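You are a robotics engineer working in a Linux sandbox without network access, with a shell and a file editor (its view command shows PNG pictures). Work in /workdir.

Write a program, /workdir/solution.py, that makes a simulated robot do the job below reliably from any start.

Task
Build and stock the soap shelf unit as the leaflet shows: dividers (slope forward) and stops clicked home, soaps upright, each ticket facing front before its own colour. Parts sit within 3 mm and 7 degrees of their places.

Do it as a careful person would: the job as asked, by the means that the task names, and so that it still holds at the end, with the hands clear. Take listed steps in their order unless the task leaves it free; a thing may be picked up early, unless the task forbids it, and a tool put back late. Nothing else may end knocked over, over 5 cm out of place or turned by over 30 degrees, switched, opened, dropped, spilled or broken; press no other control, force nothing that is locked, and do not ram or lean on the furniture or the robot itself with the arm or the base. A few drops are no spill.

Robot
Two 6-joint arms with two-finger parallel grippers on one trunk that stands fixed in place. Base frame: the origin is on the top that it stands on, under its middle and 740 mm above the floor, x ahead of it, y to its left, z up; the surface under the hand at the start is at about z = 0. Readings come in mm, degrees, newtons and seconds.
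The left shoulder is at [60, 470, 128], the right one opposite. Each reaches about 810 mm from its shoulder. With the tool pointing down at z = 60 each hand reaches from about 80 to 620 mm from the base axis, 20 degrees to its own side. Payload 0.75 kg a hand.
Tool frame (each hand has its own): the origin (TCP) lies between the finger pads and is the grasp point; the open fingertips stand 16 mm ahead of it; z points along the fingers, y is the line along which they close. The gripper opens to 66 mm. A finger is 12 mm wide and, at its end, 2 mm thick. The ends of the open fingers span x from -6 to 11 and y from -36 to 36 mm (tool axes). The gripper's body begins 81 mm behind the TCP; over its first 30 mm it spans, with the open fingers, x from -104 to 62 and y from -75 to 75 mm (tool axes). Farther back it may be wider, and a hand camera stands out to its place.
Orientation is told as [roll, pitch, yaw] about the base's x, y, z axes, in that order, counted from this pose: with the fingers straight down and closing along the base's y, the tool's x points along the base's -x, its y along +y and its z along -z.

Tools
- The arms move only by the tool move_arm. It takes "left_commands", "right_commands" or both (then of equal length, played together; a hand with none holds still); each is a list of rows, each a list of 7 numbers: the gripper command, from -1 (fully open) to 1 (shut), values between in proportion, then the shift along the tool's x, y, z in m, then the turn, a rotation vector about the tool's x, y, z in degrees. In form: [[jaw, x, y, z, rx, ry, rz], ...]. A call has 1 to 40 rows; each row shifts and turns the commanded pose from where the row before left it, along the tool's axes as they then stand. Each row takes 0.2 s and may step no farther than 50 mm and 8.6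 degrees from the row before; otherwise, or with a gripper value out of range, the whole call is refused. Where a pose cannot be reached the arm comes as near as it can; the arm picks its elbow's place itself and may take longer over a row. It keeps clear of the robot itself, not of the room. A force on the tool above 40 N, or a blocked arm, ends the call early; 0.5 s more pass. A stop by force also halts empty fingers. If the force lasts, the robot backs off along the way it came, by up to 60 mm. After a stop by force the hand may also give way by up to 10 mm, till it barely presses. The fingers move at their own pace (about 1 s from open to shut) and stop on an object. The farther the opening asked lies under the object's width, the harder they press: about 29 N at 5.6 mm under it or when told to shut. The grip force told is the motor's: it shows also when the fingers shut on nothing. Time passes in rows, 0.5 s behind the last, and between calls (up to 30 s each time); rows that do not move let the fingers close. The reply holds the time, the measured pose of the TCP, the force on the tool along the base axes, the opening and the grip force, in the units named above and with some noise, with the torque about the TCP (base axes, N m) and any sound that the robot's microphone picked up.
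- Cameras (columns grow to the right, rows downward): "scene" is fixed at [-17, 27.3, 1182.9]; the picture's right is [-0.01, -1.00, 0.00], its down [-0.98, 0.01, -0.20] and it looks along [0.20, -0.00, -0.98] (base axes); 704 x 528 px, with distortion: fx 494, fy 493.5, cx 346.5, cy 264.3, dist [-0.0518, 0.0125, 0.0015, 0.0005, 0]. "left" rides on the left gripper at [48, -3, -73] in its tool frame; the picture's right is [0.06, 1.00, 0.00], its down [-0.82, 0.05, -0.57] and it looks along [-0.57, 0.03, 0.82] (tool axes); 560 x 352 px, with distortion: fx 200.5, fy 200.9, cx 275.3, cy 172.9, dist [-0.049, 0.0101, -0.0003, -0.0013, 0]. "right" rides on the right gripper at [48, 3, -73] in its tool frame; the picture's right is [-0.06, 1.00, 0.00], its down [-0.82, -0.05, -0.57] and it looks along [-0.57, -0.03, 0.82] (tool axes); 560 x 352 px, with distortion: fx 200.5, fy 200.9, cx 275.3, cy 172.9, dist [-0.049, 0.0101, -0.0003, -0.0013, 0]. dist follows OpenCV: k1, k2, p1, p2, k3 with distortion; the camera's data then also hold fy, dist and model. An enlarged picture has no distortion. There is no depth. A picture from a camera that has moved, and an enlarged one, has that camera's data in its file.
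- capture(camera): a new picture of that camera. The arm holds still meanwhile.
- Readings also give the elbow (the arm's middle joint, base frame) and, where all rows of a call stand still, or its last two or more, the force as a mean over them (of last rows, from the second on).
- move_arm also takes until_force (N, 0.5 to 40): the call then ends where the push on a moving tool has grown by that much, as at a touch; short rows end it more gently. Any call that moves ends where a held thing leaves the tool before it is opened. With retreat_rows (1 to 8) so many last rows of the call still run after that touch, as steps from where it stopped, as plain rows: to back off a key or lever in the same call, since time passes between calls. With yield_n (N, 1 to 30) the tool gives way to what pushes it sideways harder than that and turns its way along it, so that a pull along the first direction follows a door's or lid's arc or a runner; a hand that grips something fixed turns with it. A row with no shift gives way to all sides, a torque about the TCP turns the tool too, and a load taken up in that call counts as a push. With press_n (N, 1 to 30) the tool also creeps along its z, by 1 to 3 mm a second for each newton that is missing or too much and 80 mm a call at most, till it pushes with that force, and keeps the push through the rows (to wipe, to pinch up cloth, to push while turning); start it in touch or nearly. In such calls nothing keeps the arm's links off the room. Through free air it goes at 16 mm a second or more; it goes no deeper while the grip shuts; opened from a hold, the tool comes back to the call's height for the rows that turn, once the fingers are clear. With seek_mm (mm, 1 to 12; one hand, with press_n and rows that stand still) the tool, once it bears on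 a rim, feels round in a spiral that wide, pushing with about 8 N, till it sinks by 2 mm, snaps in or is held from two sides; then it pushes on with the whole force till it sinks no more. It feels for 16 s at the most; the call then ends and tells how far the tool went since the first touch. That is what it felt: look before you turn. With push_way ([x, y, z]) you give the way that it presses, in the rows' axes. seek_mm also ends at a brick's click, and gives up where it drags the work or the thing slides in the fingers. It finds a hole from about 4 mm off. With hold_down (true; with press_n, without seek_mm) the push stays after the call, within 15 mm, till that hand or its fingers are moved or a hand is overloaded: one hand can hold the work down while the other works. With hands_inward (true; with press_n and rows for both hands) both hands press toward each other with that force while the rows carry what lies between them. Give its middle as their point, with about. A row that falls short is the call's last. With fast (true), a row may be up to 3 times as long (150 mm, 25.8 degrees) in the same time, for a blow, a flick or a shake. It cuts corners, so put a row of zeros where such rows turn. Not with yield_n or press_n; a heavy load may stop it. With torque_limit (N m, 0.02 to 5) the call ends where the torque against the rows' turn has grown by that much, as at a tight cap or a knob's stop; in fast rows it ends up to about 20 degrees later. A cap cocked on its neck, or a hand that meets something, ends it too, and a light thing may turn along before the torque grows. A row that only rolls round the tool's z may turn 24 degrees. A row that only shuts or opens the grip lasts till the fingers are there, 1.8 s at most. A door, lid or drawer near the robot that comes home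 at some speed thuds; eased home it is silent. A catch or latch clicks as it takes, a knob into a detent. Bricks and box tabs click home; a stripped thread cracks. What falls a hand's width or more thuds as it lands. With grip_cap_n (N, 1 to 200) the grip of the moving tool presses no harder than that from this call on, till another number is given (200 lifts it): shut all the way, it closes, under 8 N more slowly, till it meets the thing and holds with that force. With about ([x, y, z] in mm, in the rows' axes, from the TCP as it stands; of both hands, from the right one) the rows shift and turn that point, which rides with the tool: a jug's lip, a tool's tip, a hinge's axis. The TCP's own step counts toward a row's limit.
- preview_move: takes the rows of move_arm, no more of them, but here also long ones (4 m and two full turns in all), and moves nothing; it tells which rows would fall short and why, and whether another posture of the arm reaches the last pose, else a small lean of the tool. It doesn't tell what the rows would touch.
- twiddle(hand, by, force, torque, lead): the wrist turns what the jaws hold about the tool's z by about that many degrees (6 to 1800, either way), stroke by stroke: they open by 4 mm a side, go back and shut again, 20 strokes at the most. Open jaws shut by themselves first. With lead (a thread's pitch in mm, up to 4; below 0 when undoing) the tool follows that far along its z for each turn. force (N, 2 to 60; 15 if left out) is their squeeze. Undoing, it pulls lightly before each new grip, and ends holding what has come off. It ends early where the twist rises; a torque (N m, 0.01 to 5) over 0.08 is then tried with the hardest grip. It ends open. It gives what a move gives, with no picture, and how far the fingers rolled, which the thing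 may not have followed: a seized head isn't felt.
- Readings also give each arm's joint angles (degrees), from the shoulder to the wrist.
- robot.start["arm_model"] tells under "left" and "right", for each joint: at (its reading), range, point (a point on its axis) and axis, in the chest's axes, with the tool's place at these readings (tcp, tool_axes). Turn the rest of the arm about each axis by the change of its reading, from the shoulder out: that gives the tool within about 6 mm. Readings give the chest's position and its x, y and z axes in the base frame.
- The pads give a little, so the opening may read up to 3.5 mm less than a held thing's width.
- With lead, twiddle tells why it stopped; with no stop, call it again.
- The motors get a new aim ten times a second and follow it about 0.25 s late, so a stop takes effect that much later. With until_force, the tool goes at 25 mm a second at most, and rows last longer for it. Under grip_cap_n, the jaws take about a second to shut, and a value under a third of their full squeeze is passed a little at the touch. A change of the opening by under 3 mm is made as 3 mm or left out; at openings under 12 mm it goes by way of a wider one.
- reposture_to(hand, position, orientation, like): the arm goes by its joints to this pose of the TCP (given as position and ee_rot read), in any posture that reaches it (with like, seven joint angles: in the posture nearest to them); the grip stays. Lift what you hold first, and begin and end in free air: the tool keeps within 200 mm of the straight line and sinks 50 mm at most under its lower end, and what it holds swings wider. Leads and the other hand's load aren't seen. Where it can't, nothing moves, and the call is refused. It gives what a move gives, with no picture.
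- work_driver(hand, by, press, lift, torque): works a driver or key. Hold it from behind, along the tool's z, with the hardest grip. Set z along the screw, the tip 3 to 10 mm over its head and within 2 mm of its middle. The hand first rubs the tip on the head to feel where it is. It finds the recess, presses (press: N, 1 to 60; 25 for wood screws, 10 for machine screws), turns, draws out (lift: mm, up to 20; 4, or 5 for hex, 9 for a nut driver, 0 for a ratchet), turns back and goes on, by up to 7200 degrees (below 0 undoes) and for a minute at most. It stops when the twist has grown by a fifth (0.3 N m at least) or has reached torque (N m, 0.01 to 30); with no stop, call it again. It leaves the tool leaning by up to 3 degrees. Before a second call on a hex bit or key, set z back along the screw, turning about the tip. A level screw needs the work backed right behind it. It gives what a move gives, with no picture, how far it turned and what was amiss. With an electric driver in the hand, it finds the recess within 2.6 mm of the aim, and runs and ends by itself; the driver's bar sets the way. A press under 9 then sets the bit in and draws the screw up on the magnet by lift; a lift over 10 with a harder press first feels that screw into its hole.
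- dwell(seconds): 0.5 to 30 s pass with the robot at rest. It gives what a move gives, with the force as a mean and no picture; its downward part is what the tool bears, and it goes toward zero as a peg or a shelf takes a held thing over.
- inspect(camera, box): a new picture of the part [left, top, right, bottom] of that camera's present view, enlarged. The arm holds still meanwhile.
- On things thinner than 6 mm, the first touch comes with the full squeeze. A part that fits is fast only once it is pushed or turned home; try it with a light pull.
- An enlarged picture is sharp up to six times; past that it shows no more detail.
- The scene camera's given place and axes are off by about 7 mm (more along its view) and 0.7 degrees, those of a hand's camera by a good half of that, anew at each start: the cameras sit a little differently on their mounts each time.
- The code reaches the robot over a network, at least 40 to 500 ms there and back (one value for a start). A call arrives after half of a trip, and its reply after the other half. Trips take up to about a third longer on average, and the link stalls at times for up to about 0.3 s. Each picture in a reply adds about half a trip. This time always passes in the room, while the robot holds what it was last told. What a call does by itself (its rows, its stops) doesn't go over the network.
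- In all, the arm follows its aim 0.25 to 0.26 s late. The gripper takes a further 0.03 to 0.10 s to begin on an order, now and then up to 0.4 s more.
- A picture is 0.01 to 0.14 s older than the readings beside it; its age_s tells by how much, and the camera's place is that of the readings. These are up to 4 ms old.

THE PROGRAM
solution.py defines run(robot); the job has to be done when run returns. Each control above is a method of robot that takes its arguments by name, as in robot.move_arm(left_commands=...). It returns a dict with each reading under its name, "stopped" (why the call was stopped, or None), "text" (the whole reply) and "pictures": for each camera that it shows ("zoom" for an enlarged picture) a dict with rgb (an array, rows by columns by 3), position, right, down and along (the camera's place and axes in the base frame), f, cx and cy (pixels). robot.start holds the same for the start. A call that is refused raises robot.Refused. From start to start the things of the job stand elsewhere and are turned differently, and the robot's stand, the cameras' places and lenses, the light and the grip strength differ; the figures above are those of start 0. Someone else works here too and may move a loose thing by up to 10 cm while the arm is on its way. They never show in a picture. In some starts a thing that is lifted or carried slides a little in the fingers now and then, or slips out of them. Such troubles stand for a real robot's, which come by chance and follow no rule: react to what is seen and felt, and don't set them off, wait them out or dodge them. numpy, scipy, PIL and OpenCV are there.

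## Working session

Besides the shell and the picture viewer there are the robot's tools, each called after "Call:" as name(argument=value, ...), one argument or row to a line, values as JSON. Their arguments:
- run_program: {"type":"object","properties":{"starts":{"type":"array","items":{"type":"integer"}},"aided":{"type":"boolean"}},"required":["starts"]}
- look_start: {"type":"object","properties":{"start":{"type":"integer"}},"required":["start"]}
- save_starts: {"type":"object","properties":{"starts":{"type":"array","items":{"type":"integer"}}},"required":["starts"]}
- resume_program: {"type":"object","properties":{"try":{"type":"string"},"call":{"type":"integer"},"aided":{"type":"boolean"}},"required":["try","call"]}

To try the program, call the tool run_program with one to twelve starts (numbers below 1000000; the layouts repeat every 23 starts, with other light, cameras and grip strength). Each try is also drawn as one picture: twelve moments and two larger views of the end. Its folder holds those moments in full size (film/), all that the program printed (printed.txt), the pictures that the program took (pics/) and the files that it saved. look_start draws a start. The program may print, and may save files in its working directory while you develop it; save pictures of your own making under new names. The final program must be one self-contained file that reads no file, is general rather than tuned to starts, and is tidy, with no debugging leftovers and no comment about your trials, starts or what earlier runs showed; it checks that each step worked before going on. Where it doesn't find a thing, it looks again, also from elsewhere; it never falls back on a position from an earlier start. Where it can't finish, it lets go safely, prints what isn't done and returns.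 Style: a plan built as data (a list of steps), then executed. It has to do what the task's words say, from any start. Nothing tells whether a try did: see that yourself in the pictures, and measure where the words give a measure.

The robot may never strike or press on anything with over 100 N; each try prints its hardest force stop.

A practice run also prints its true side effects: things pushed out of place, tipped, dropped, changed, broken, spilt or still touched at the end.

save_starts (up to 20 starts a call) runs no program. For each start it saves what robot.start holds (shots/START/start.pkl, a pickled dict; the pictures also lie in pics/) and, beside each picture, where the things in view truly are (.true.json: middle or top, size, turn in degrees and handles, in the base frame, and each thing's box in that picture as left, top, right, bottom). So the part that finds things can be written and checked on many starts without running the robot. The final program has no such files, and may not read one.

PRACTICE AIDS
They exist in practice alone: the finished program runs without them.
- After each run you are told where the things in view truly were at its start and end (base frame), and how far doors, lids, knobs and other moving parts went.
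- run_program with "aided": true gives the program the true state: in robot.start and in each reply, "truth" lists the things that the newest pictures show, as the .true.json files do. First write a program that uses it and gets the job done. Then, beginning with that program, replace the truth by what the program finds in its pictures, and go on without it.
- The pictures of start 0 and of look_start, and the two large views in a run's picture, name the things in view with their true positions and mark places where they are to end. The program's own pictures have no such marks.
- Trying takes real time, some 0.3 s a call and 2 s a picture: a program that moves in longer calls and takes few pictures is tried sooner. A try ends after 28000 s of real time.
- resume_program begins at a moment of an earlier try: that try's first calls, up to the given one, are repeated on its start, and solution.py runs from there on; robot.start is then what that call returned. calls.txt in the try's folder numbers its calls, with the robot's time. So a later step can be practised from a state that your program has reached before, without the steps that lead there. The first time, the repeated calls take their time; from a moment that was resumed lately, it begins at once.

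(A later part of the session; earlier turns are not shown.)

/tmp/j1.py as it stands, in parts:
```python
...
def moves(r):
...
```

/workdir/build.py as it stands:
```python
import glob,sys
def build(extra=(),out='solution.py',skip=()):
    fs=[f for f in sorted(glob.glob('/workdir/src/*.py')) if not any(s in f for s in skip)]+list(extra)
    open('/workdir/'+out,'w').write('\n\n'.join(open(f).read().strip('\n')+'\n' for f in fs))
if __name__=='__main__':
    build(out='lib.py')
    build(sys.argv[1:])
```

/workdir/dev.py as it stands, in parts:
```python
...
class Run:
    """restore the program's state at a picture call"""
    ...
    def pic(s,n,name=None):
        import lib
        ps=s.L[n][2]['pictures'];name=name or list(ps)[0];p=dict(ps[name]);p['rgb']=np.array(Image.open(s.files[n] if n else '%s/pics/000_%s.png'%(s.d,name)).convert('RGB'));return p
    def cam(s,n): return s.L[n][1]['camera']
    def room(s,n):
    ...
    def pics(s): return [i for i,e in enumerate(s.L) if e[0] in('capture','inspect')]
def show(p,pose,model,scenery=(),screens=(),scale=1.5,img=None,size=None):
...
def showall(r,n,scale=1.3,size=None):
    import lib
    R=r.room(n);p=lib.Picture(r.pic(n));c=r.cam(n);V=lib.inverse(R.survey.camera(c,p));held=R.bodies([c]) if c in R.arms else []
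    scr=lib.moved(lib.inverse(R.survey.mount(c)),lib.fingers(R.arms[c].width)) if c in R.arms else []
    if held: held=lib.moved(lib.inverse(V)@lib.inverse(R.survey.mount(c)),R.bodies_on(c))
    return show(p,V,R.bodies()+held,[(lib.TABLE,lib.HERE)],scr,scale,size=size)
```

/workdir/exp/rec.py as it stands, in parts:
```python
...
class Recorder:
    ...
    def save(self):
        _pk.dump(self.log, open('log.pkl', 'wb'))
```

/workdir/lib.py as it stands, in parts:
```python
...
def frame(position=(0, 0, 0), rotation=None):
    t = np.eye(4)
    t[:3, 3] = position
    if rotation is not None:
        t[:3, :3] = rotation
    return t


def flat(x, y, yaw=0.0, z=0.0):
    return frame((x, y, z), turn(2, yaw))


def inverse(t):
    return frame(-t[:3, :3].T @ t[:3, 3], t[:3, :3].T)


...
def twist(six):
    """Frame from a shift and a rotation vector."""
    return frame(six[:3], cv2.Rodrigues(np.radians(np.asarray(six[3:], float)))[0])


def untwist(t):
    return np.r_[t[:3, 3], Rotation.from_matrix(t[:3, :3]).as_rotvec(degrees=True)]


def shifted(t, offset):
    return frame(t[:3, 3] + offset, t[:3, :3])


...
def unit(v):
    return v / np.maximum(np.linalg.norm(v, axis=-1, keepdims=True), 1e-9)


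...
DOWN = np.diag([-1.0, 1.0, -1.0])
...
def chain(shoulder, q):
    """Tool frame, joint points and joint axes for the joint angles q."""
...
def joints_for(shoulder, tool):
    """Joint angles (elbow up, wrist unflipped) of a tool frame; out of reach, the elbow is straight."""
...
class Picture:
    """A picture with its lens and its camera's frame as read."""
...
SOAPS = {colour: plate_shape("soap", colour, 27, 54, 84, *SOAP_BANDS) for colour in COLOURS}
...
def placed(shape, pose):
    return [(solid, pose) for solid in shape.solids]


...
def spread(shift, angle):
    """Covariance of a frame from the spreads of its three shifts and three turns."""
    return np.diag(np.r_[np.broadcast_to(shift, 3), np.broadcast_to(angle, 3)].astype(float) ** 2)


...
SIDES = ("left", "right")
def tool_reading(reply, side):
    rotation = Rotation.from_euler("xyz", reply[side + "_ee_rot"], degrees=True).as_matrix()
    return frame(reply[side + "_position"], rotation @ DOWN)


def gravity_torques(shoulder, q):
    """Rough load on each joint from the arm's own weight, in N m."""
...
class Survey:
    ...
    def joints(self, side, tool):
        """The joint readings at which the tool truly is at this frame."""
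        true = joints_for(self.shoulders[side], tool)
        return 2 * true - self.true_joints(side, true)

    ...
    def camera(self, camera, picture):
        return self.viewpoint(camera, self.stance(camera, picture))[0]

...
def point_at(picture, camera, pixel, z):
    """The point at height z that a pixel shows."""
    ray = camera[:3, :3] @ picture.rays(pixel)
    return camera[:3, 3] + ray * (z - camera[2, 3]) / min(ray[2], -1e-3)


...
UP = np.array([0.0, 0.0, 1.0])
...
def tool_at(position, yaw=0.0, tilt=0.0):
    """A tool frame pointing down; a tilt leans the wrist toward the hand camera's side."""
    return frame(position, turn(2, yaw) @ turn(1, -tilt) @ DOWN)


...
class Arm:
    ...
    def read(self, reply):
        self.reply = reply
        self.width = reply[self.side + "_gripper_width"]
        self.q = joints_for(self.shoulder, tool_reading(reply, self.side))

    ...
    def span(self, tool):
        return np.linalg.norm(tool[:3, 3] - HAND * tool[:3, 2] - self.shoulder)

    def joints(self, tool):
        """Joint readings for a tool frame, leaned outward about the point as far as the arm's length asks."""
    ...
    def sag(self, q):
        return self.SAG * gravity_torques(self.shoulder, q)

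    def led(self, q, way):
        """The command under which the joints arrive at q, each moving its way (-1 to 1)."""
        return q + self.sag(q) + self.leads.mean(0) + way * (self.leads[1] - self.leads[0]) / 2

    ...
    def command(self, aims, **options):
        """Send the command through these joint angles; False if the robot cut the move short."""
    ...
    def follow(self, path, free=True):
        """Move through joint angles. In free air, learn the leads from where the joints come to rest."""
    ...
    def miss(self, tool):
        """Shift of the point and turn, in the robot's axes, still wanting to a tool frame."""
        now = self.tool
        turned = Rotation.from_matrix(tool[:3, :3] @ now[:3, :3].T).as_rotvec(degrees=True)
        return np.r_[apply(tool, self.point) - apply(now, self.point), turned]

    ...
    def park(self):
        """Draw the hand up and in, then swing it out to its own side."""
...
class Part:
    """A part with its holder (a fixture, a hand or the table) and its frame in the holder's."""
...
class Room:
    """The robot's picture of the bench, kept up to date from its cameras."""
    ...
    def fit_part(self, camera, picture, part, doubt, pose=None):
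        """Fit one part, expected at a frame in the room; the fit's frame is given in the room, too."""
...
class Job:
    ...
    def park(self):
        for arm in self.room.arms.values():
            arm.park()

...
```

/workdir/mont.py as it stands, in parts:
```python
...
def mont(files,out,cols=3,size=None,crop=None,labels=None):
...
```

```bash
cd /workdir && cat mont.py; grep -n "hold" runs/007_start0/log.txt | awk '{print $2,$4,$5}' | tr '\n' ';'; cat > /tmp/a1.py <<'E'
import sys;sys.path.insert(0,'/workdir')
from dev import *
r=Run('007_start0')
ims=[showall(r,n,1.2) for n in map(int,sys.argv[1:])]
Image.fromarray(np.vstack([np.hstack(ims[i:i+2]) for i in range(0,len(ims),2)])).save('/workdir/m1.png')
E
```

```text
import sys
from PIL import Image, ImageDraw
def mont(files,out,cols=3,size=None,crop=None,labels=None):
    ims=[Image.open(f).convert('RGB') if isinstance(f,str) else Image.fromarray(f) for f in files]
    if crop: ims=[i.crop(crop) for i in ims]
    if size: ims=[i.resize(size,Image.LANCZOS) for i in ims]
    w=max(i.width for i in ims);h=max(i.height for i in ims)
    rows=(len(ims)+cols-1)//cols
    M=Image.new('RGB',(w*cols,h*rows))
    for k,i in enumerate(ims):
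        M.paste(i,((k%cols)*w,(k//cols)*h))
        l=labels[k] if labels else (files[k][-28:] if isinstance(files[k],str) else str(k))
        ImageDraw.Draw(M).text(((k%cols)*w+3,(k//cols)*h+3),l,fill=(255,255,0))
    M.save(out)
if __name__=='__main__':
    mont(sys.argv[3:],sys.argv[1],int(sys.argv[2]))
36 hold 2.90;38 hold 2.90;54 hold 2.90;56 hold 2.90;72 hold 2.90;74 hold 2.90;92 hold 2.90;94 hold 2.90;111 hold 2.90;113 hold 2.90;139 hold 2.90;141 hold 2.90;164 hold 2.90;166 hold 2.90;181 hold 2.90;183 hold 2.90;203 hold 2.90;205 hold 2.90;225 hold 2.90;227 hold 2.90;246 hold 2.90;248 hold 2.90;270 hold 2.00;272 hold 2.00;291 hold 2.00;293 hold 2.00;300 hold 2.00;323 hold 2.00;325 hold 2.00;348 hold 53.70;350 hold 53.70;380 hold 53.70;382 hold 53.70;405 hold 26.80;407 hold 26.80;
```

```bash
cd /workdir && python3 build.py && python3 /tmp/a1.py 92 139 225 291 350 407 && echo ok
```

```text
ok
```

View /workdir/m1.png

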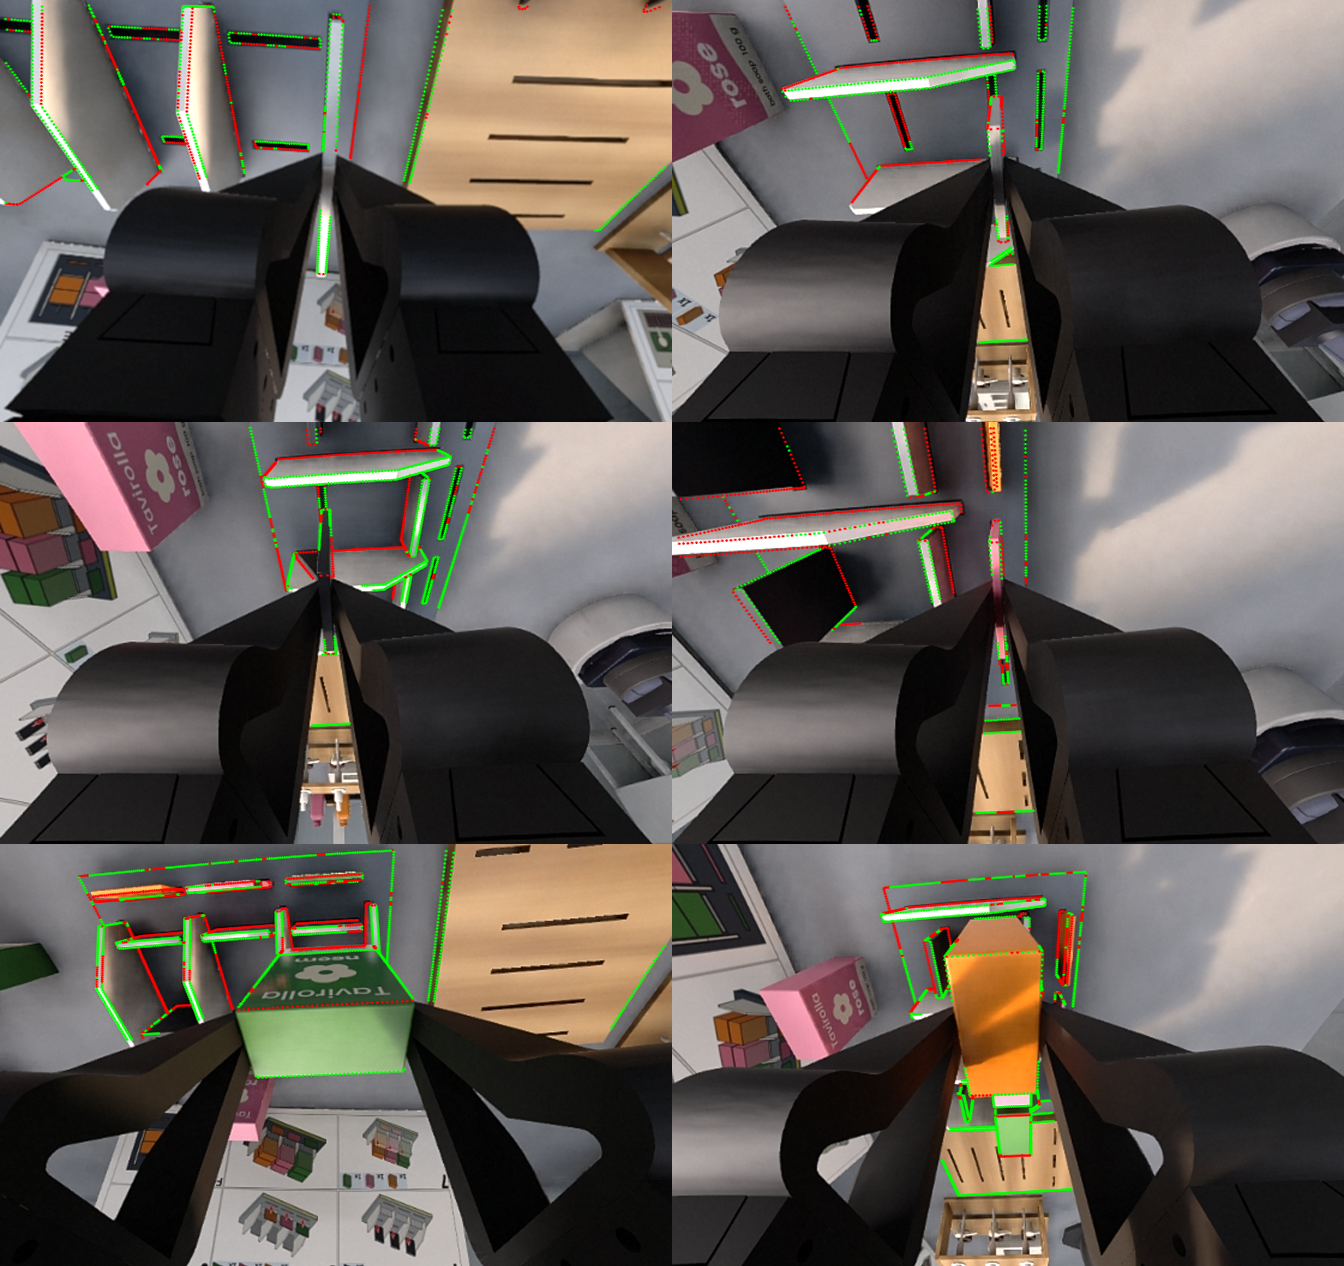

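```bash
cd /workdir && sed -n '345,432p' runs/007_start0/log.txt | grep -v "fit \|part \|hold\|travel" | cut -c1-130; cat > /tmp/a2.py <<'E'
import sys;sys.path.insert(0,'/workdir')
from dev import *
import lib
ims=[]
for run in ('007_start0','007_start4'):
    r=Run(run)
    ns=[n for n in r.pics() if r.L[n][0]=='inspect' and r.cam(n)=='scene' and n>20][:6]
    for n in ns:
        R=r.room(n);p=lib.Picture(r.pic(n));V=R.survey.camera('scene',p)
        c=lib.point_at(p,V,p.size/2,42)
        T=[t for t in r.L[0][2]['truth'] if 'soap' in t['name']];t=min(T,key=lambda t:np.linalg.norm(t['centre']-c))
        part=lib.Part(lib.SOAPS[t['name'].split()[0]],'table',lib.flat(c[0],c[1],t['yaw']+90));R.parts=[q for q in R.parts if q.holder!='table']
        f=R.fit_part('scene',p,part,lib.spread((8,8,1),(.5,.5,12)))
        print(run,n,f.seen,round(f.share,2),p.size,p.focal)
        im=show(p,lib.inverse(V)@f.pose,lib.placed(part.shape,lib.HERE),[(lib.TABLE,lib.HERE)],size=330)
        ims.append(im)
mont(ims,'/workdir/m1.png',4)
E
python3 /tmp/a2.py
```

```text
 257   439 STEP orange ticket
 257   439 HOP right rack [ 0. 64.] -> base [-57.1 -64. ] 3/12/16 yaw 90 3.59
 260   446   go [ 0.8 -2.4 -6.6 -0.3  0.4 -0.3]
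 265   453   settle 5 [ 0.8 -2.4 -6.6 -0.3  0.4 -0.3] -> [ 0.4 -0.3 -0.8  0.1 -0.2  0.1]
 267   455   jaw 0 2.00 28.90 [-2.1 -0.7 -3.5  0.1 -0.3 -0.1]
 268   456   go [  0.2  -4.2 -10.5  -1.1   0.1  -0.2]
 268   456   held [ 0.  -0.4 -0.7  0.1  0.   0. ]
 271   465   go [-1.6  0.4  0.9 -0.1  0.4  0.4]
 274   468   settle 2 [-1.7  0.3  0.4 -0.2  0.2  0.4] -> [-0.4 -0.2  0.9 -0.3  0.3 -0.2]
 275   469   go [-1.  -0.3 -1.1 -0.7  0.3  0.1]
 276   471   go [-1.1 -0.6 -5.  -0.7  0.4  0.4]
 277   473   jaw 13 12.90 0.10 [ 1.2  0.   0.8  0.1 -0.1  0.1]
 278   475   go [ 1.1  2.3 -2.7 -0.7  0.4  0.6]
 279   475   put False
 279   475 STEP END orange ticket True
 279   475 STEP pink ticket
 279   475 HOP right rack [  0. -64.] -> base [-57.1   0. ] 3/12/-0 yaw 90 0.06
 282   482   go [-1.  -3.2 -1.3 -0.1  0.   0. ]
 286   486   settle 4 [-1.  -3.2 -1.3 -0.1  0.   0. ] -> [-0.3 -0.2 -0.3  0.5 -0.2  0.2]
 288   488   jaw 0 2.00 29.30 [ 0.3  0.1 -1.4 -0.1  0.2  0. ]
 289   490   go [-0.1 -1.3 -9.1 -0.6  0.1 -0.1]
 289   490   held [ 0.   0.1 -0.3  0.5  0.   0. ]
 292   496   go [ 2.6 -2.1 -0.7 -0.3 -0.3  0.2]
 296   500   settle 3 [ 2.4 -2.2 -0.5 -0.3 -0.4  0.2] -> [-0.2 -0.3 -0.9 -0.2 -0.4  0.1]
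 297   502   go [-2.1 -1.  -7.5 -0.5  0.4  0.4]
 298   504   go [ -1.5  -0.3 -10.2  -0.6   0.4   0.3]
 299   505   go [-2.6 -5.4 -6.6 -1.7  0.9  0. ]
 304   510   settle 4 [-2.5 -5.3 -6.8 -1.8  0.8  0. ] -> [ 0.  -0.6  0.1  0.2  0.1 -0.1]
 305   512   go [-1.2 -2.2 -5.4 -0.4  0.2  0. ]
 306   514   go [-1.1 -1.3 -8.3 -0.5  0.3  0.2]
 307   515   go [-1.2 -1.2 -7.4 -0.6  0.4  0.1]
 308   517   jaw 13 12.90 0.00 [-1.  -0.3  1.  -0.1  0.1  0. ]
 309   519   go [-1.7 -4.3 -9.1 -1.6  0.6 -0.2]
 310   519   put False
 310   519 STEP END pink ticket True
 310   519 STEP green ticket
 310   519 HOP right rack [0. 0.] -> base [-57.1  64. ] 3/12/10 yaw 90 0.48
 313   526   go [-1.5 -3.2 -0.9 -0.5  0.3 -0.2]
 318   532   settle 5 [-1.5 -3.2 -0.9 -0.5  0.3 -0.2] -> [-0.3  0.3  2.   0.3  0.4  0.2]
 320   534   jaw 0 2.00 29.30 [ 0.6  0.1 -0.4  0.1  0.2 -0.1]
 321   536   go [ 0.3 -1.2 -6.4 -0.6  0.  -0.2]
 321   536   held [0.  0.5 1.8 0.3 0.  0. ]
 324   542   go [-1.3  0.7 -0.2 -0.1  0.1  0. ]
 326   544   settle 1 [-1.   0.5  0.   0.   0.   0. ] -> [-0.6  0.5  0.3  0.   0.   0.2]
 327   545   go [-0.3  0.7 -0.9  0.   0.2 -0.1]
 328   547   go [-0.5  0.6 -0.9 -0.2  0.3 -0.1]
 329   548   jaw 13 12.90 0.00 [ 0.   0.3  0.6  0.1 -0.1 -0.1]
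 330   550   go [ 0.6  0.2 -7.9 -1.   0.4 -0.3]
 331   550   put False
 331   550 STEP END green ticket True
007_start0 23 146 0.39 [704 525] [5329.2 5329.2]
007_start0 24 241 0.68 [704 525] [4542.9 4542.9]
007_start0 25 50 0.13 [704 525] [5114.6 5114.6]
007_start0 26 345 0.86 [704 525] [5237.6 5237.6]
007_start0 27 181 0.49 [704 525] [4354.7 4354.7]
007_start0 28 109 0.29 [704 525] [4556.5 4556.5]
007_start4 23 179 0.48 [704 525] [5306.6 5306.6]
007_start4 24 90 0.45 [704 525] [4576.9 4576.9]
007_start4 25 192 0.52 [704 525] [4317.4 4317.4]
007_start4 26 148 0.46 [704 525] [5993.1 5993.1]
007_start4 27 327 0.9 [704 525] [4195.9 4195.9]
007_start4 28 232 0.63 [704 525] [4317.4 4317.4]
```

```bash
cd /workdir && cat > exp/e6.py <<'E'
import pickle
def run(robot):
    room=Room(robot);out=[]
    for a in room.arms.values(): a.park()
    a=room.arms['right'];rng=np.random.default_rng(1)
    sign=np.array([1,1,-1,1,1,1.])
    for pos,yaw,tilt in (((280,-60,170),-90,0),((330,40,170),0,10),((300,-330,170),20,0)):
        T=tool_at(pos,yaw,tilt);q=a.joints(T);a.follow([q]);c=q+a.sag(q)
        for name,hold,amps in (('A',1,np.linspace(2.2,.6,30)),('B',2,np.linspace(1.7,.5,18)),('C',3,np.linspace(1.5,.5,12)),('D',2,np.linspace(1.5,.6,8))):
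            for k in range(6):
                a.command([a.led(a.joints(shifted(T,rng.normal(0,6,3))),0)]*2)
                aims=[c+sign*a.SLACK*m*(-1)**i for i,m in enumerate(amps) for _ in range(hold)]+[c]
                a.command(aims);out.append((pos,name,a.q-c,a.miss(T)))
        for name,n in (('z1',1),('z30',30)):
            for k in range(4):
                a.command([c-3*sign*a.SLACK]*3);a.command([c-sign*a.SLACK*f for f in (2,1,.5,0)])
                r=[a.q-c]
                for j in range(3): a.command([c]*n);r.append(a.q-c)
                out.append((pos,name,np.array(r),a.miss(T)))
    pickle.dump(out,open('out.pkl','wb'))
E
python3 build.py exp/e6.py
```

```text
(no output)
```

View /workdir/m1.png

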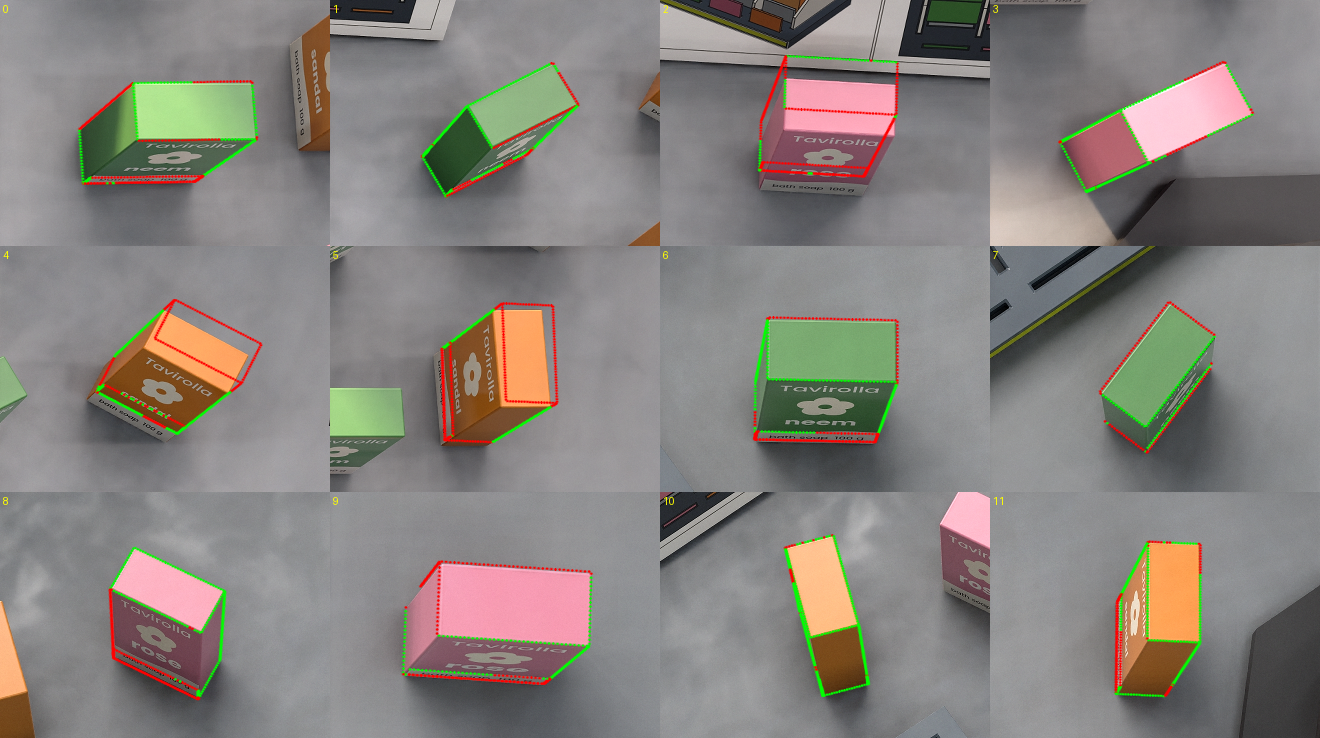

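Call:
run_program(
  starts=[5],
  aided=true,
)

```text
start 5: the program ran to its end; ended at 945 s after 269 calls; force stops 0; side effects: none; picture: runs/011_start5/film.png
truly, at the start (base frame, mm): green price ticket middle [155.0, 255.0, 23.0], turned -87.0 degrees; green soap carton middle [433.0, -110.0, 42.0], turned 81.0 degrees; green soap carton middle [420.0, -193.0, 42.0], turned -174.0 degrees; pink price ticket middle [159.0, 192.0, 23.0], turned -87.0 degrees; pink soap carton middle [120.0, -11.0, 42.0], turned 113.0 degrees; pink soap carton middle [335.0, -236.0, 42.0], turned 178.0 degrees; orange price ticket middle [152.0, 319.0, 23.0], turned -87.0 degrees; orange soap carton middle [248.0, -243.0, 42.0], turned -134.0 degrees; orange soap carton middle [351.0, -376.0, 42.0], turned -130.0 degrees; divider middle [285.0, 263.0, 35.0], turned -177.0 degrees; divider middle [321.0, 265.0, 35.0], turned -177.0 degrees; divider middle [357.0, 267.0, 35.0], turned -177.0 degrees; divider middle [393.0, 269.0, 35.0], turned -177.0 degrees; front stop middle [191.0, 322.0, 23.0], turned -87.0 degrees; back stop middle [239.0, 324.0, 36.0], turned -87.0 degrees; front stop middle [195.0, 258.0, 23.0], turned -87.0 degrees
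truly, at the end (base frame, mm): green price ticket middle [155.0, 255.0, 23.0], turned -87.0 degrees; green soap carton middle [433.0, -110.0, 42.0], turned 81.0 degrees; green soap carton middle [420.0, -193.0, 42.0], turned -174.0 degrees; pink price ticket middle [159.0, 192.0, 23.0], turned -87.0 degrees; pink soap carton middle [120.0, -11.0, 42.0], turned 113.0 degrees; pink soap carton middle [335.0, -236.0, 42.0], turned 178.0 degrees; orange price ticket middle [152.0, 319.0, 23.0], turned -87.0 degrees; orange soap carton middle [248.0, -243.0, 42.0], turned -134.0 degrees; orange soap carton middle [351.0, -376.0, 42.0], turned -130.0 degrees; divider middle [285.0, 263.0, 35.0], turned -177.0 degrees; divider middle [321.0, 265.0, 35.0], turned -177.0 degrees; divider middle [357.0, 267.0, 35.0], turned -177.0 degrees; divider middle [393.0, 269.0, 35.0], turned -177.0 degrees; front stop middle [191.0, 322.0, 23.0], turned -87.0 degrees; back stop middle [239.0, 324.0, 36.0], turned -87.0 degrees; front stop middle [195.0, 258.0, 23.0], turned -87.0 degrees
```

```bash
cd /workdir && cat > /tmp/a3.py <<'E'
import pickle,numpy as np,itertools
np.set_printoptions(precision=2,suppress=True,linewidth=170)
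o=pickle.load(open('/workdir/runs/011_start5/out.pkl','rb'))
for k,g in itertools.groupby(o,key=lambda e:e[:2]):
    g=list(g)
    if k[1][0]!='z':
        q=np.array([e[2] for e in g]);m=np.array([e[3] for e in g])
        print(k,'q',q.mean(0),q.std(0),'miss',m.mean(0)[:3],m.std(0))
    else:
        q=np.array([e[2] for e in g])
        print(k,'elbow',q[:,:,2].mean(0),q[:,:,2].std(0),'pitch',q[:,:,4].mean(0),q[:,:,4].std(0))
E
python3 /tmp/a3.py
```

```text
((280, -60, 170), 'A') q [-0.09  0.31  0.24 -0.01 -0.22 -0.32] [0.07 0.09 0.16 0.09 0.15 0.29] miss [-0.2   1.18 -9.63] [0.21 0.46 1.34 0.1  0.14 0.21]
((280, -60, 170), 'B') q [-0.19  0.05 -0.05  0.14  0.01 -0.65] [0.05 0.15 0.24 0.08 0.11 0.07] miss [ -0.5    1.22 -13.25] [0.73 0.44 1.15 0.12 0.12 0.05]
((280, -60, 170), 'C') q [-0.21  0.13 -0.05  0.18 -0.01 -0.54] [0.05 0.1  0.19 0.06 0.15 0.14] miss [ -0.57   1.14 -12.63] [0.25 0.8  0.95 0.11 0.08 0.1 ]
((280, -60, 170), 'D') q [-0.29  0.34 -0.39  0.13  0.17 -0.59] [0.06 0.16 0.25 0.06 0.12 0.12] miss [ -1.66   0.81 -12.69] [0.53 0.53 0.55 0.   0.07 0.08]
((280, -60, 170), 'z1') elbow [-0.19 -0.21 -0.26 -0.28] [0.16 0.17 0.2  0.21] pitch [0.18 0.15 0.15 0.16] [0.12 0.07 0.11 0.12]
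((280, -60, 170), 'z30') elbow [ 0.   -0.28 -0.41 -0.43] [0.11 0.15 0.11 0.1 ] pitch [0.02 0.12 0.17 0.13] [0.08 0.09 0.04 0.04]
((330, 40, 170), 'A') q [-0.16  1.81 -3.42  0.28  1.7  -0.65] [0.06 0.48 0.62 0.1  0.27 0.14] miss [ -0.84  -0.69 -20.61] [0.56 0.68 4.59 0.38 0.25 0.12]
((330, 40, 170), 'B') q [-0.1   2.02 -3.8   0.31  1.8  -0.47] [0.05 0.33 1.34 0.12 0.73 0.17] miss [ -0.43  -1.53 -20.51] [0.61 0.54 5.8  0.41 0.29 0.19]
((330, 40, 170), 'C') q [-0.1   2.53 -3.76  0.2   1.75 -0.34] [0.08 0.32 0.8  0.06 0.45 0.1 ] miss [ -1.04  -1.86 -15.23] [0.64 0.49 4.45 0.37 0.17 0.11]
((330, 40, 170), 'D') q [-0.08  2.02 -2.83  0.2   1.45 -0.36] [0.07 0.55 1.09 0.08 0.63 0.05] miss [ -0.39  -0.81 -15.42] [0.61 0.81 4.21 0.27 0.12 0.07]
((330, 40, 170), 'z1') elbow [-1.81 -1.7  -1.66 -1.77] [0.91 0.85 0.71 0.72] pitch [0.77 0.7  0.69 0.77] [0.58 0.55 0.44 0.45]
((330, 40, 170), 'z30') elbow [-0.74 -1.12 -1.33 -1.53] [1.07 1.23 1.08 0.99] pitch [0.19 0.41 0.55 0.67] [0.66 0.7  0.58 0.54]
((300, -330, 170), 'A') q [-0.54  0.01  0.28  1.09 -0.56 -0.98] [0.17 0.04 0.08 0.03 0.18 0.22] miss [ 0.33 -1.27 -2.26] [0.44 0.83 0.37 0.08 0.14 0.08]
((300, -330, 170), 'B') q [-0.3  -0.03  0.12  1.03 -0.48 -0.71] [0.06 0.09 0.12 0.04 0.11 0.13] miss [ 0.44 -2.34 -3.22] [0.39 0.2  0.71 0.03 0.05 0.09]
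((300, -330, 170), 'C') q [-0.31 -0.16 -0.04  1.01 -0.27 -0.84] [0.07 0.1  0.11 0.09 0.08 0.13] miss [ 0.49 -2.21 -4.65] [0.5  0.23 0.31 0.08 0.06 0.07]
((300, -330, 170), 'D') q [-0.2   0.05 -0.15  1.02 -0.35 -0.74] [0.11 0.13 0.15 0.03 0.14 0.09] miss [-0.09 -3.14 -4.23] [0.41 0.64 0.67 0.07 0.11 0.12]
((300, -330, 170), 'z1') elbow [0.32 0.26 0.24 0.19] [0.17 0.18 0.16 0.15] pitch [-0.46 -0.44 -0.47 -0.44] [0.14 0.15 0.11 0.11]
((300, -330, 170), 'z30') elbow [ 0.27  0.01 -0.12 -0.2 ] [0.13 0.11 0.12 0.09] pitch [-0.49 -0.43 -0.39 -0.34] [0.08 0.11 0.03 0.1 ]
```

```bash
cd /workdir && cat /tmp/j1.py /tmp/j4.py | head -70; grep -c '!!' runs/007_start*/log.txt; grep '!!' runs/007_start*/log.txt | grep -v "None snap" | cut -c1-150
```

```text
import sys; sys.path.insert(0,'/workdir')
from dev import *; from lib import *
def moves(r):
    L=r.L;S=Survey.__new__(Survey);st=L[0][2];sh={s:np.array(st['chest position'])+st['arm_model'][s]['point'][1] for s in SIDES}
    C={s:tool_reading(st,s) for s in SIDES};Q={s:joints_for(sh[s],C[s]) for s in SIDES};out=[]
    for n,(name,k,c,_) in enumerate(L):
        if name!='move_arm':continue
        s='left' if 'left_commands' in k else 'right';us=[joints_for(sh[s],C[s])]
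        for row in k[s+'_commands']:
            C[s]=C[s]@twist(np.r_[row[1:4]*1000,row[4:]]);us.append(joints_for(sh[s],C[s]))
        q=joints_for(sh[s],tool_reading(c,s));out.append(dict(n=n,s=s,us=np.array(us),q0=Q[s],q=q,w=c[s+'_gripper_width'],g=gravity_torques(sh[s],q),stop=c['stopped'],t=c['time'],F=c[s+'_ft_force']))
        if c['stopped']:C[s]=tool_reading(c,s)
        for x in SIDES: Q[x]=joints_for(sh[x],tool_reading(c,x))
    return out
if __name__=='__main__':
  for d,a,b in(('007_start4',430,446),('007_start5',202,220)):
    for m in moves(Run(d)):
        if a<=m['n']<=b: print(m['n'],len(m['us'])-1,'u-q0',m['us'][-1]-m['q0'],'dq',m['q']-m['q0'],'u-q',m['us'][-1]-m['q'])
import sys; sys.path.insert(0,'/workdir');sys.path.insert(0,'/tmp')
from j1 import *
def Jr(c,s): return np.delete(c[s+'_joint angles'],2)*([-1,1,1,-1,1,-1] if s=='left' else [1,1,1,1,1,1])
ALL=[]
for d in('007_start0','007_start4','007_start5'):
    r=Run(d);M=moves(r)
    for s in SIDES:
        ms=[m for m in M if m['s']==s and not m['stop']]
        if len(ms)<40:continue
        log={int(l[:4]):l for l in open(r.d+'/log.txt') if l[:4].strip().isdigit() and ('push' in l or 'jaw' in l)}
        rows=[]
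        for m in ms:
            if m['n'] in log or m['w']>20 and m['w']<29: continue
            us=m['us'];last=np.zeros(6)
            for j in range(6):
                dd=np.diff(us[:,j]);k=np.flatnonzero(abs(dd)>.02)
                if len(k)==0: continue
                sg=np.sign(dd[k[-1]]);i=k[-1]
                while i>=0 and dd[i]*sg>-.02:i-=1
                run=us[-1,j]-us[i+1,j];last[j]=run
            rows.append((m,last))
        print(d,s,len(rows));res=np.full((len(rows),6),np.nan)
        for j in range(6):
            thr=[.8,3,2.5,1.5,2.2,2][j]
            idx=[i for i,(m,l) in enumerate(rows) if abs(l[j])>thr]
            if len(idx)<6: print(j,'few');continue
            A=np.array([[1,np.sign(rows[i][1][j]),rows[i][0]['g'][j]-np.mean([x[0]['g'][j] for x in rows])] for i in idx]);y=np.array([rows[i][0]['us'][-1,j]-rows[i][0]['q'][j] for i in idx])
            if j in(0,5):A=A[:,:2]
            w=np.ones(len(y))
            for _ in range(5):
                c=np.linalg.lstsq(A*w[:,None],y*w,rcond=None)[0];e=y-A@c;w=1/np.sqrt(1+(e/.5)**2)
            res[idx,j]=e;print('  j',j,'n',len(idx),'c,b,g',c,'mad %.2f'%(1.48*np.median(abs(e))))
        for (m,l),e in zip(rows,res):
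            if np.isfinite(e[[1,2,4]]).all():
                sh=np.array([60,470*(1 if s=='left' else -1),128.]);T,P,X=chain(sh,m['q']);e=np.nan_to_num(e);e[[0,3,5]]=0
                v=np.radians(np.cross(X,T[:3,3]-P)).T@e;rad=unit((T[:3,3]-sh)*[1,1,0]);ALL.append((v@rad,v[2],e[1]+e[2]+e[4],*e[[1,2,4]]))
A=np.array(ALL);print(len(A),'radial,z,pitch,e1,e2,e4',1.48*np.median(abs(A),0));print(np.corrcoef(A.T))
runs/007_start0/log.txt:10
runs/007_start4/log.txt:10
runs/007_start5/log.txt:8
runs/007_start4/log.txt: 229   357   !! stopped in row 2 (left hand): the force on the tool passed its limit at 40 N (the readings are from after the 
runs/007_start5/log.txt: 222   372   !! stopped in row 2 (left hand): the force on the tool passed its limit at 40 N (the readings are from after the 
```

```bash
cd /workdir && cat > /tmp/j5.py <<'E'
import sys; sys.path.insert(0,'/workdir');sys.path.insert(0,'/tmp')
from j1 import *
def data(d,s):
    r=Run(d) if d!='011' else None
    M=moves(r);ms=[m for m in M if m['s']==s]
    k=next((i for i,m in enumerate(ms) if m['stop']),len(ms));ms=ms[:k]
    log={int(l[:4]):l for l in open(r.d+'/log.txt') if l[:4].strip().isdigit() and ('push' in l or 'jaw' in l)}
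    rows=[]
    for m in ms:
        if m['n'] in log or 20<m['w']<29 or 52<m['w']<55: continue
        us=m['us'];last=np.zeros(6)
        for j in range(6):
            dd=np.diff(us[:,j]);k=np.flatnonzero(abs(dd)>.02)
            if len(k)==0: continue
            sg=np.sign(dd[k[-1]]);i=k[-1]
            while i>=0 and dd[i]*sg>-.02:i-=1
            last[j]=us[-1,j]-us[i+1,j]
        way=np.sign(last)*(abs(last)>[.8,3,2.5,1.5,2.2,2])*(abs(m['q']-m['q0'])>.5)
        if way.any(): rows.append((us[-1],m['q'],way,m['g']))
    return [np.array(x) for x in zip(*rows)],r.L[0][2]
if __name__=='__main__':
  for d in('007_start0','007_start4','007_start5'):
    for s in SIDES:
        (U,Q,W,G),st=data(d,s)
        if len(U)<25: continue
        sh=np.array([60,470*(1 if s=='left' else -1),127.8]);C0=tool_reading(st,s);TU=[chain(sh,u)[0] for u in U]
        def res(p,useT):
            T=C0@twist(p[:6]*useT)@inverse(C0)
            u=np.array([joints_for(sh,T@t) for t in TU])
            return (u-Q-W*(p[6:12]+p[18:24]*abs(G))-p[12:18]*G)
        print(d,s,len(U),st[s+'_position'],st[s+'_ee_rot'])
        for useT in(0,1):
            f=least_squares(lambda p:np.r_[res(p,useT)[W!=0]/.25,p[:6]*.01,p[12:]*2],np.zeros(24),loss='soft_l1');e=res(f.x,useT)
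            print('  mad',np.array([1.48*np.median(abs(e[W[:,j]!=0,j])) for j in range(6)]))
        C=C0@twist(f.x[:6]);print('  T',C[:3,3]-C0[:3,3],Rotation.from_matrix(C[:3,:3]@DOWN).as_euler('xyz',degrees=True),'\n  band',f.x[6:12],'load',f.x[18:],'sag',f.x[12:18])
E
python3 /tmp/j5.py
```

```text
007_start0 right 106 [305.6, -385.1, 287.9] [-0.3, 0.4, 0.1]
  mad [0.28 0.34 0.66 0.62 0.44 0.47]
  mad [0.19 0.29 0.43 0.15 0.34 0.31]
  T [-1.7   0.53  3.51] [ 0.01 -0.27 -0.18] 
  band [0.12 0.17 0.39 0.1  0.19 0.11] load [-0.    0.14  0.    0.03  0.08  0.  ] sag [-0.   -0.18 -0.11 -0.41 -0.34  0.  ]
007_start4 left 64 [304.4, 182.1, 280.5] [0.5, 0.4, -0.1]
  mad [0.1  0.27 0.43 0.42 0.56 0.35]
  mad [0.12 0.15 0.2  0.22 0.2  0.32]
  T [-0.03 -0.63  7.48] [-0.33 -0.3  -0.11] 
  band [0.08 0.17 1.43 0.07 0.19 0.15] load [ 0.    0.12 -0.26  0.25  0.43  0.  ] sag [ 0.   -0.16 -0.17 -0.12  0.25  0.  ]
007_start5 left 55 [295.8, 195.4, 276.5] [0.4, 0.3, 0.0]
  mad [0.14 0.34 0.44 0.43 0.46 0.41]
  mad [0.12 0.24 0.28 0.12 0.35 0.11]
  T [-0.22  0.43  7.45] [-0.44 -0.51  0.12] 
  band [0.02 0.42 1.03 0.07 0.21 0.04] load [-0.    0.08 -0.18  0.07  0.11  0.  ] sag [-0.   -0.17 -0.17 -0.07  0.09  0.  ]
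```

```bash
cd /workdir && cat > exp/e7.py <<'E'
import pickle
def run(robot):
    room=Room(robot);out=[]
    for a in room.arms.values(): a.park()
    rng=np.random.default_rng(1)
    for side,a in room.arms.items():
        T=chain(a.shoulder,a.q)[0];pos=np.round(T[:3,3])+[0,0,10];rot=np.round(Rotation.from_matrix(T[:3,:3]@DOWN).as_euler('xyz',degrees=True))
        r=robot.reposture_to(hand=side,position=pos.tolist(),orientation=rot.tolist());a.read(r)
        C=frame(pos,Rotation.from_euler('xyz',rot,degrees=True).as_matrix()@DOWN);a.aim=joints_for(a.shoulder,C)
        out.append((side,'sync',C,tool_reading(r,side)))
        for k in range(22):
            while True:
                T=tool_at((rng.uniform(150,380),a.outward*rng.uniform(-100,420),rng.uniform(165,190)),rng.uniform(-100,100)-60*a.outward,rng.uniform(-15,25))
                q=joints_for(a.shoulder,T)
                if a.span(T)<585 and abs(q[5])<150 and abs(q[3])<60 and np.hypot(T[0,3],T[1,3])>230: break
            for j in range(3):
                way=rng.choice([-1,1.],6);way[2]=-way[1] if j<2 else way[2];d=way*[1,2.2,2.2,1.5,2,1.5]
                dup=j==1
                aims=[q-d,q-d,q-d/2,q-d/4,q]+[q]*dup
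                if a.span(chain(a.shoulder,q-d)[0])>599: continue
                ok=a.command(aims);out.append((side,'dup' if dup else 'one',q,way,a.q.copy(),ok))
        a.park()
    pickle.dump(out,open('out.pkl','wb'))
E
python3 build.py exp/e7.py
```

```text
(no output)
```

Call:
run_program(
  starts=[5,4],
  aided=true,
)

```text
start 5: the program ran to its end; ended at 345 s after 138 calls; force stops 0; side effects: none; picture: runs/012_start5/film.png
truly, at the start (base frame, mm): green price ticket middle [155.0, 255.0, 23.0], turned -87.0 degrees; green soap carton middle [433.0, -110.0, 42.0], turned 81.0 degrees; green soap carton middle [420.0, -193.0, 42.0], turned -174.0 degrees; pink price ticket middle [159.0, 192.0, 23.0], turned -87.0 degrees; pink soap carton middle [120.0, -11.0, 42.0], turned 113.0 degrees; pink soap carton middle [335.0, -236.0, 42.0], turned 178.0 degrees; orange price ticket middle [152.0, 319.0, 23.0], turned -87.0 degrees; orange soap carton middle [248.0, -243.0, 42.0], turned -134.0 degrees; orange soap carton middle [351.0, -376.0, 42.0], turned -130.0 degrees; divider middle [285.0, 263.0, 35.0], turned -177.0 degrees; divider middle [321.0, 265.0, 35.0], turned -177.0 degrees; divider middle [357.0, 267.0, 35.0], turned -177.0 degrees; divider middle [393.0, 269.0, 35.0], turned -177.0 degrees; front stop middle [191.0, 322.0, 23.0], turned -87.0 degrees; back stop middle [239.0, 324.0, 36.0], turned -87.0 degrees; front stop middle [195.0, 258.0, 23.0], turned -87.0 degrees
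truly, at the end (base frame, mm): green price ticket middle [155.0, 255.0, 23.0], turned -87.0 degrees; green soap carton middle [433.0, -110.0, 42.0], turned 81.0 degrees; green soap carton middle [420.0, -193.0, 42.0], turned -174.0 degrees; pink price ticket middle [159.0, 192.0, 23.0], turned -87.0 degrees; pink soap carton middle [120.0, -11.0, 42.0], turned 113.0 degrees; pink soap carton middle [335.0, -236.0, 42.0], turned 178.0 degrees; orange price ticket middle [152.0, 319.0, 23.0], turned -87.0 degrees; orange soap carton middle [248.0, -243.0, 42.0], turned -134.0 degrees; orange soap carton middle [351.0, -376.0, 42.0], turned -130.0 degrees; divider middle [285.0, 263.0, 35.0], turned -177.0 degrees; divider middle [321.0, 265.0, 35.0], turned -177.0 degrees; divider middle [357.0, 267.0, 35.0], turned -177.0 degrees; divider middle [393.0, 269.0, 35.0], turned -177.0 degrees; front stop middle [191.0, 322.0, 23.0], turned -87.0 degrees; back stop middle [239.0, 324.0, 36.0], turned -87.0 degrees; front stop middle [195.0, 258.0, 23.0], turned -87.0 degrees

start 4: the program ran to its end; ended at 327 s after 138 calls; force stops 0; side effects: none; picture: runs/012_start4/film.png
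truly, at the start (base frame, mm): green price ticket middle [204.0, 184.0, 23.0], turned -84.0 degrees; green soap carton middle [148.0, -48.0, 42.0], turned -72.0 degrees; green soap carton middle [242.0, -231.0, 42.0], turned -126.0 degrees; pink price ticket middle [211.0, 120.0, 23.0], turned -84.0 degrees; pink soap carton middle [51.0, -216.0, 42.0], turned -129.0 degrees; pink soap carton middle [402.0, -229.0, 42.0], turned 28.0 degrees; orange price ticket middle [197.0, 248.0, 23.0], turned -84.0 degrees; orange soap carton middle [191.0, -372.0, 42.0], turned 143.0 degrees; orange soap carton middle [426.0, -133.0, 42.0], turned 161.0 degrees; divider middle [333.0, 198.0, 35.0], turned -174.0 degrees; divider middle [369.0, 201.0, 35.0], turned -174.0 degrees; divider middle [405.0, 205.0, 35.0], turned -174.0 degrees; divider middle [441.0, 209.0, 35.0], turned -174.0 degrees; front stop middle [237.0, 252.0, 23.0], turned -84.0 degrees; back stop middle [284.0, 257.0, 36.0], turned -84.0 degrees; front stop middle [244.0, 188.0, 23.0], turned -84.0 degrees
truly, at the end (base frame, mm): green price ticket middle [204.0, 184.0, 23.0], turned -84.0 degrees; green soap carton middle [148.0, -48.0, 42.0], turned -72.0 degrees; green soap carton middle [242.0, -231.0, 42.0], turned -126.0 degrees; pink price ticket middle [211.0, 120.0, 23.0], turned -84.0 degrees; pink soap carton middle [51.0, -216.0, 42.0], turned -129.0 degrees; pink soap carton middle [402.0, -229.0, 42.0], turned 28.0 degrees; orange price ticket middle [197.0, 248.0, 23.0], turned -84.0 degrees; orange soap carton middle [191.0, -372.0, 42.0], turned 143.0 degrees; orange soap carton middle [426.0, -133.0, 42.0], turned 161.0 degrees; divider middle [333.0, 198.0, 35.0], turned -174.0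 degrees; divider middle [369.0, 201.0, 35.0], turned -174.0 degrees; divider middle [405.0, 205.0, 35.0], turned -174.0 degrees; divider middle [441.0, 209.0, 35.0], turned -174.0 degrees; front stop middle [237.0, 252.0, 23.0], turned -84.0 degrees; back stop middle [284.0, 257.0, 36.0], turned -84.0 degrees; front stop middle [244.0, 188.0, 23.0], turned -84.0 degrees
```

```bash
cd /workdir && cat > /tmp/j6.py <<'E'
import sys; sys.path.insert(0,'/workdir')
from dev import *; from lib import *
for d in('012_start4','012_start5'):
    o=pickle.load(open(f'/workdir/runs/{d}/out.pkl','rb'))
    for s in SIDES:
        sh=np.array([60,470*(1 if s=='left' else -1),127.8]);e=[x for x in o if x[0]==s];C0=e[0][2];print(d,s,'sync',untwist(inverse(C0)@e[0][3]),all(x[5] for x in e[1:]))
        e=e[1:];U,W,Q=(np.array([x[i] for x in e]) for i in(2,3,4));G=np.array([gravity_torques(sh,q) for q in Q]);TU=[chain(sh,u)[0] for u in U];dup=np.array([x[1]=='dup' for x in e])
        def res(p,useT):
            T=C0@twist(p[:6]*useT)@inverse(C0);u=np.array([joints_for(sh,T@t) for t in TU])
            return (u-Q-W*(p[6:12]+p[18:24]*abs(G))-p[12:18]*G-p[24:]*(1-useT))
        for useT in(0,1):
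            f=least_squares(lambda p:np.r_[res(p,useT).ravel()/.25,p[:6]*.01,p[12:]*.5],np.zeros(30),loss='soft_l1');r=res(f.x,useT)
            P=np.array([(lambda T,T2:(lambda v,rad:(v@rad,v@np.cross(UP,rad),v[2]))(T2[:3,3]-T[:3,3],unit((T[:3,3]-sh)*[1,1,0])))(chain(sh,q)[0]@frame((0,0,35)),chain(sh,q+x)[0]@frame((0,0,35))) for q,x in zip(Q,r)])
            print('  sd',r.std(0),'pos one',P[~dup].std(0),'dup',P[dup].std(0))
            if useT: print('  T',f.x[:6],'band',f.x[6:12],'load',f.x[18:24],'sag',f.x[12:18])
            else: print('  const',f.x[24:])
print(G.min(0),G.max(0))
E
python3 /tmp/j6.py
```

```text
012_start4 left sync [ 2.28 -0.54  3.55  0.1   0.4   0.19] True
  sd [0.17 0.13 0.17 0.12 0.15 0.23] pos one [0.62 0.6  0.74] dup [0.59 0.79 0.88]
  const [ 0.   -0.25 -0.26 -0.02 -0.03  0.02]
  sd [0.17 0.14 0.17 0.12 0.16 0.22] pos one [0.62 0.55 0.74] dup [0.59 0.73 0.9 ]
  T [-0.24 -0.5   0.16 -0.13  0.06 -0.03] band [0.18 0.56 1.21 0.14 0.12 0.26] load [ 0.    0.06 -0.2  -0.08  0.79  0.  ] sag [-0.   -0.17 -0.09 -0.4  -0.48 -0.  ]
012_start4 right sync [ 1.16 -0.39  4.79  0.    0.61 -0.29] True
  sd [0.14 0.18 0.2  0.13 0.2  0.22] pos one [0.57 0.57 1.01] dup [0.87 0.42 0.74]
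  const [ 0.01 -0.16 -0.71 -0.01  0.02 -0.03]
  sd [0.14 0.18 0.21 0.13 0.2  0.21] pos one [0.58 0.56 1.  ] dup [0.89 0.41 0.76]
  T [-0.19  0.33  0.29  0.05  0.05  0.02] band [0.11 0.52 1.01 0.14 0.22 0.21] load [-0.    0.06 -0.16  0.06  0.22  0.  ] sag [-0.   -0.16 -0.12 -0.71 -0.51 -0.  ]
012_start5 left sync [ 2.28  0.06  3.24 -0.    0.3   0.09] True
  sd [0.18 0.19 0.23 0.12 0.18 0.21] pos one [0.83 0.54 1.23] dup [0.78 0.84 0.74]
  const [ 0.01 -0.3   0.05 -0.04 -0.04  0.01]
  sd [0.19 0.2  0.23 0.13 0.18 0.22] pos one [0.82 0.55 1.4 ] dup [0.77 0.84 0.94]
  T [-0.03 -0.18  0.07 -0.13  0.06 -0.01] band [0.13 0.73 2.43 0.09 0.19 0.19] load [ 0.    0.03 -0.53  0.53  0.21  0.  ] sag [ 0.   -0.18 -0.06 -0.06 -0.41 -0.  ]
012_start5 right sync [ 0.86 -0.47  5.41 -0.2   0.8  -0.08] True
  sd [0.17 0.21 0.23 0.13 0.19 0.22] pos one [0.71 0.69 1.5 ] dup [0.7  0.9  1.57]
  const [ 0.02 -0.27 -0.93 -0.01  0.03  0.02]
  sd [0.17 0.22 0.23 0.14 0.2  0.22] pos one [0.72 0.66 1.55] dup [0.69 0.9  1.57]
  T [-0.42  0.29  0.44  0.1   0.07 -0.01] band [ 0.16  0.56 -0.75  0.17  0.21  0.25] load [0.   0.05 0.31 0.03 0.1  0.  ] sag [-0.   -0.17 -0.09 -0.45 -0.46  0.  ]
[ 0.    0.82  3.74 -0.27 -0.12 -0.  ] [0.   8.78 4.03 0.17 0.22 0.  ]
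```

```bash
cd /workdir
cat > /tmp/j7.py <<'E'
import sys; sys.path.insert(0,'/workdir')
from dev import *; from lib import *
for d in('012_start4','012_start5'):
    o=pickle.load(open(f'/workdir/runs/{d}/out.pkl','rb'))
    for s in SIDES:
        sh=np.array([60,470*(1 if s=='left' else -1),127.8]);e=[x for x in o if x[0]==s][1:]
        U,W,Q=(np.array([x[i] for x in e]) for i in(2,3,4));G=np.array([gravity_torques(sh,q) for q in Q])
        out=[]
        for j in range(6):
            A=np.c_[W[:,j],W[:,j]*abs(G[:,j]),G[:,j],np.ones(len(U))][:,[[0,3],[0,1,2,3],[0,3],[0,2,3],[0,2,3],[0,3]][j]]
            out.append(np.linalg.lstsq(A,(U-Q)[:,j],rcond=None)[0].round(2))
        print(*out)
E
python3 /tmp/j7.py
```

```text
[0.17 0.02] [ 0.56  0.06 -0.16 -0.25] [ 0.46 -0.23] [ 0.15 -0.57 -0.02] [ 0.18 -0.59 -0.02] [0.27 0.03]
[0.11 0.01] [ 0.52  0.06 -0.16 -0.15] [ 0.4  -0.39] [ 0.15 -0.77 -0.01] [ 0.23 -0.56  0.01] [ 0.22 -0.02]
[0.14 0.01] [ 0.73  0.03 -0.15 -0.3 ] [ 0.38 -0.24] [ 0.14 -0.29 -0.04] [ 0.22 -0.41 -0.05] [0.2  0.02]
[0.15 0.02] [ 0.6   0.04 -0.14 -0.29] [ 0.45 -0.36] [ 0.18 -0.58 -0.  ] [ 0.22 -0.41  0.03] [0.25 0.01]
```

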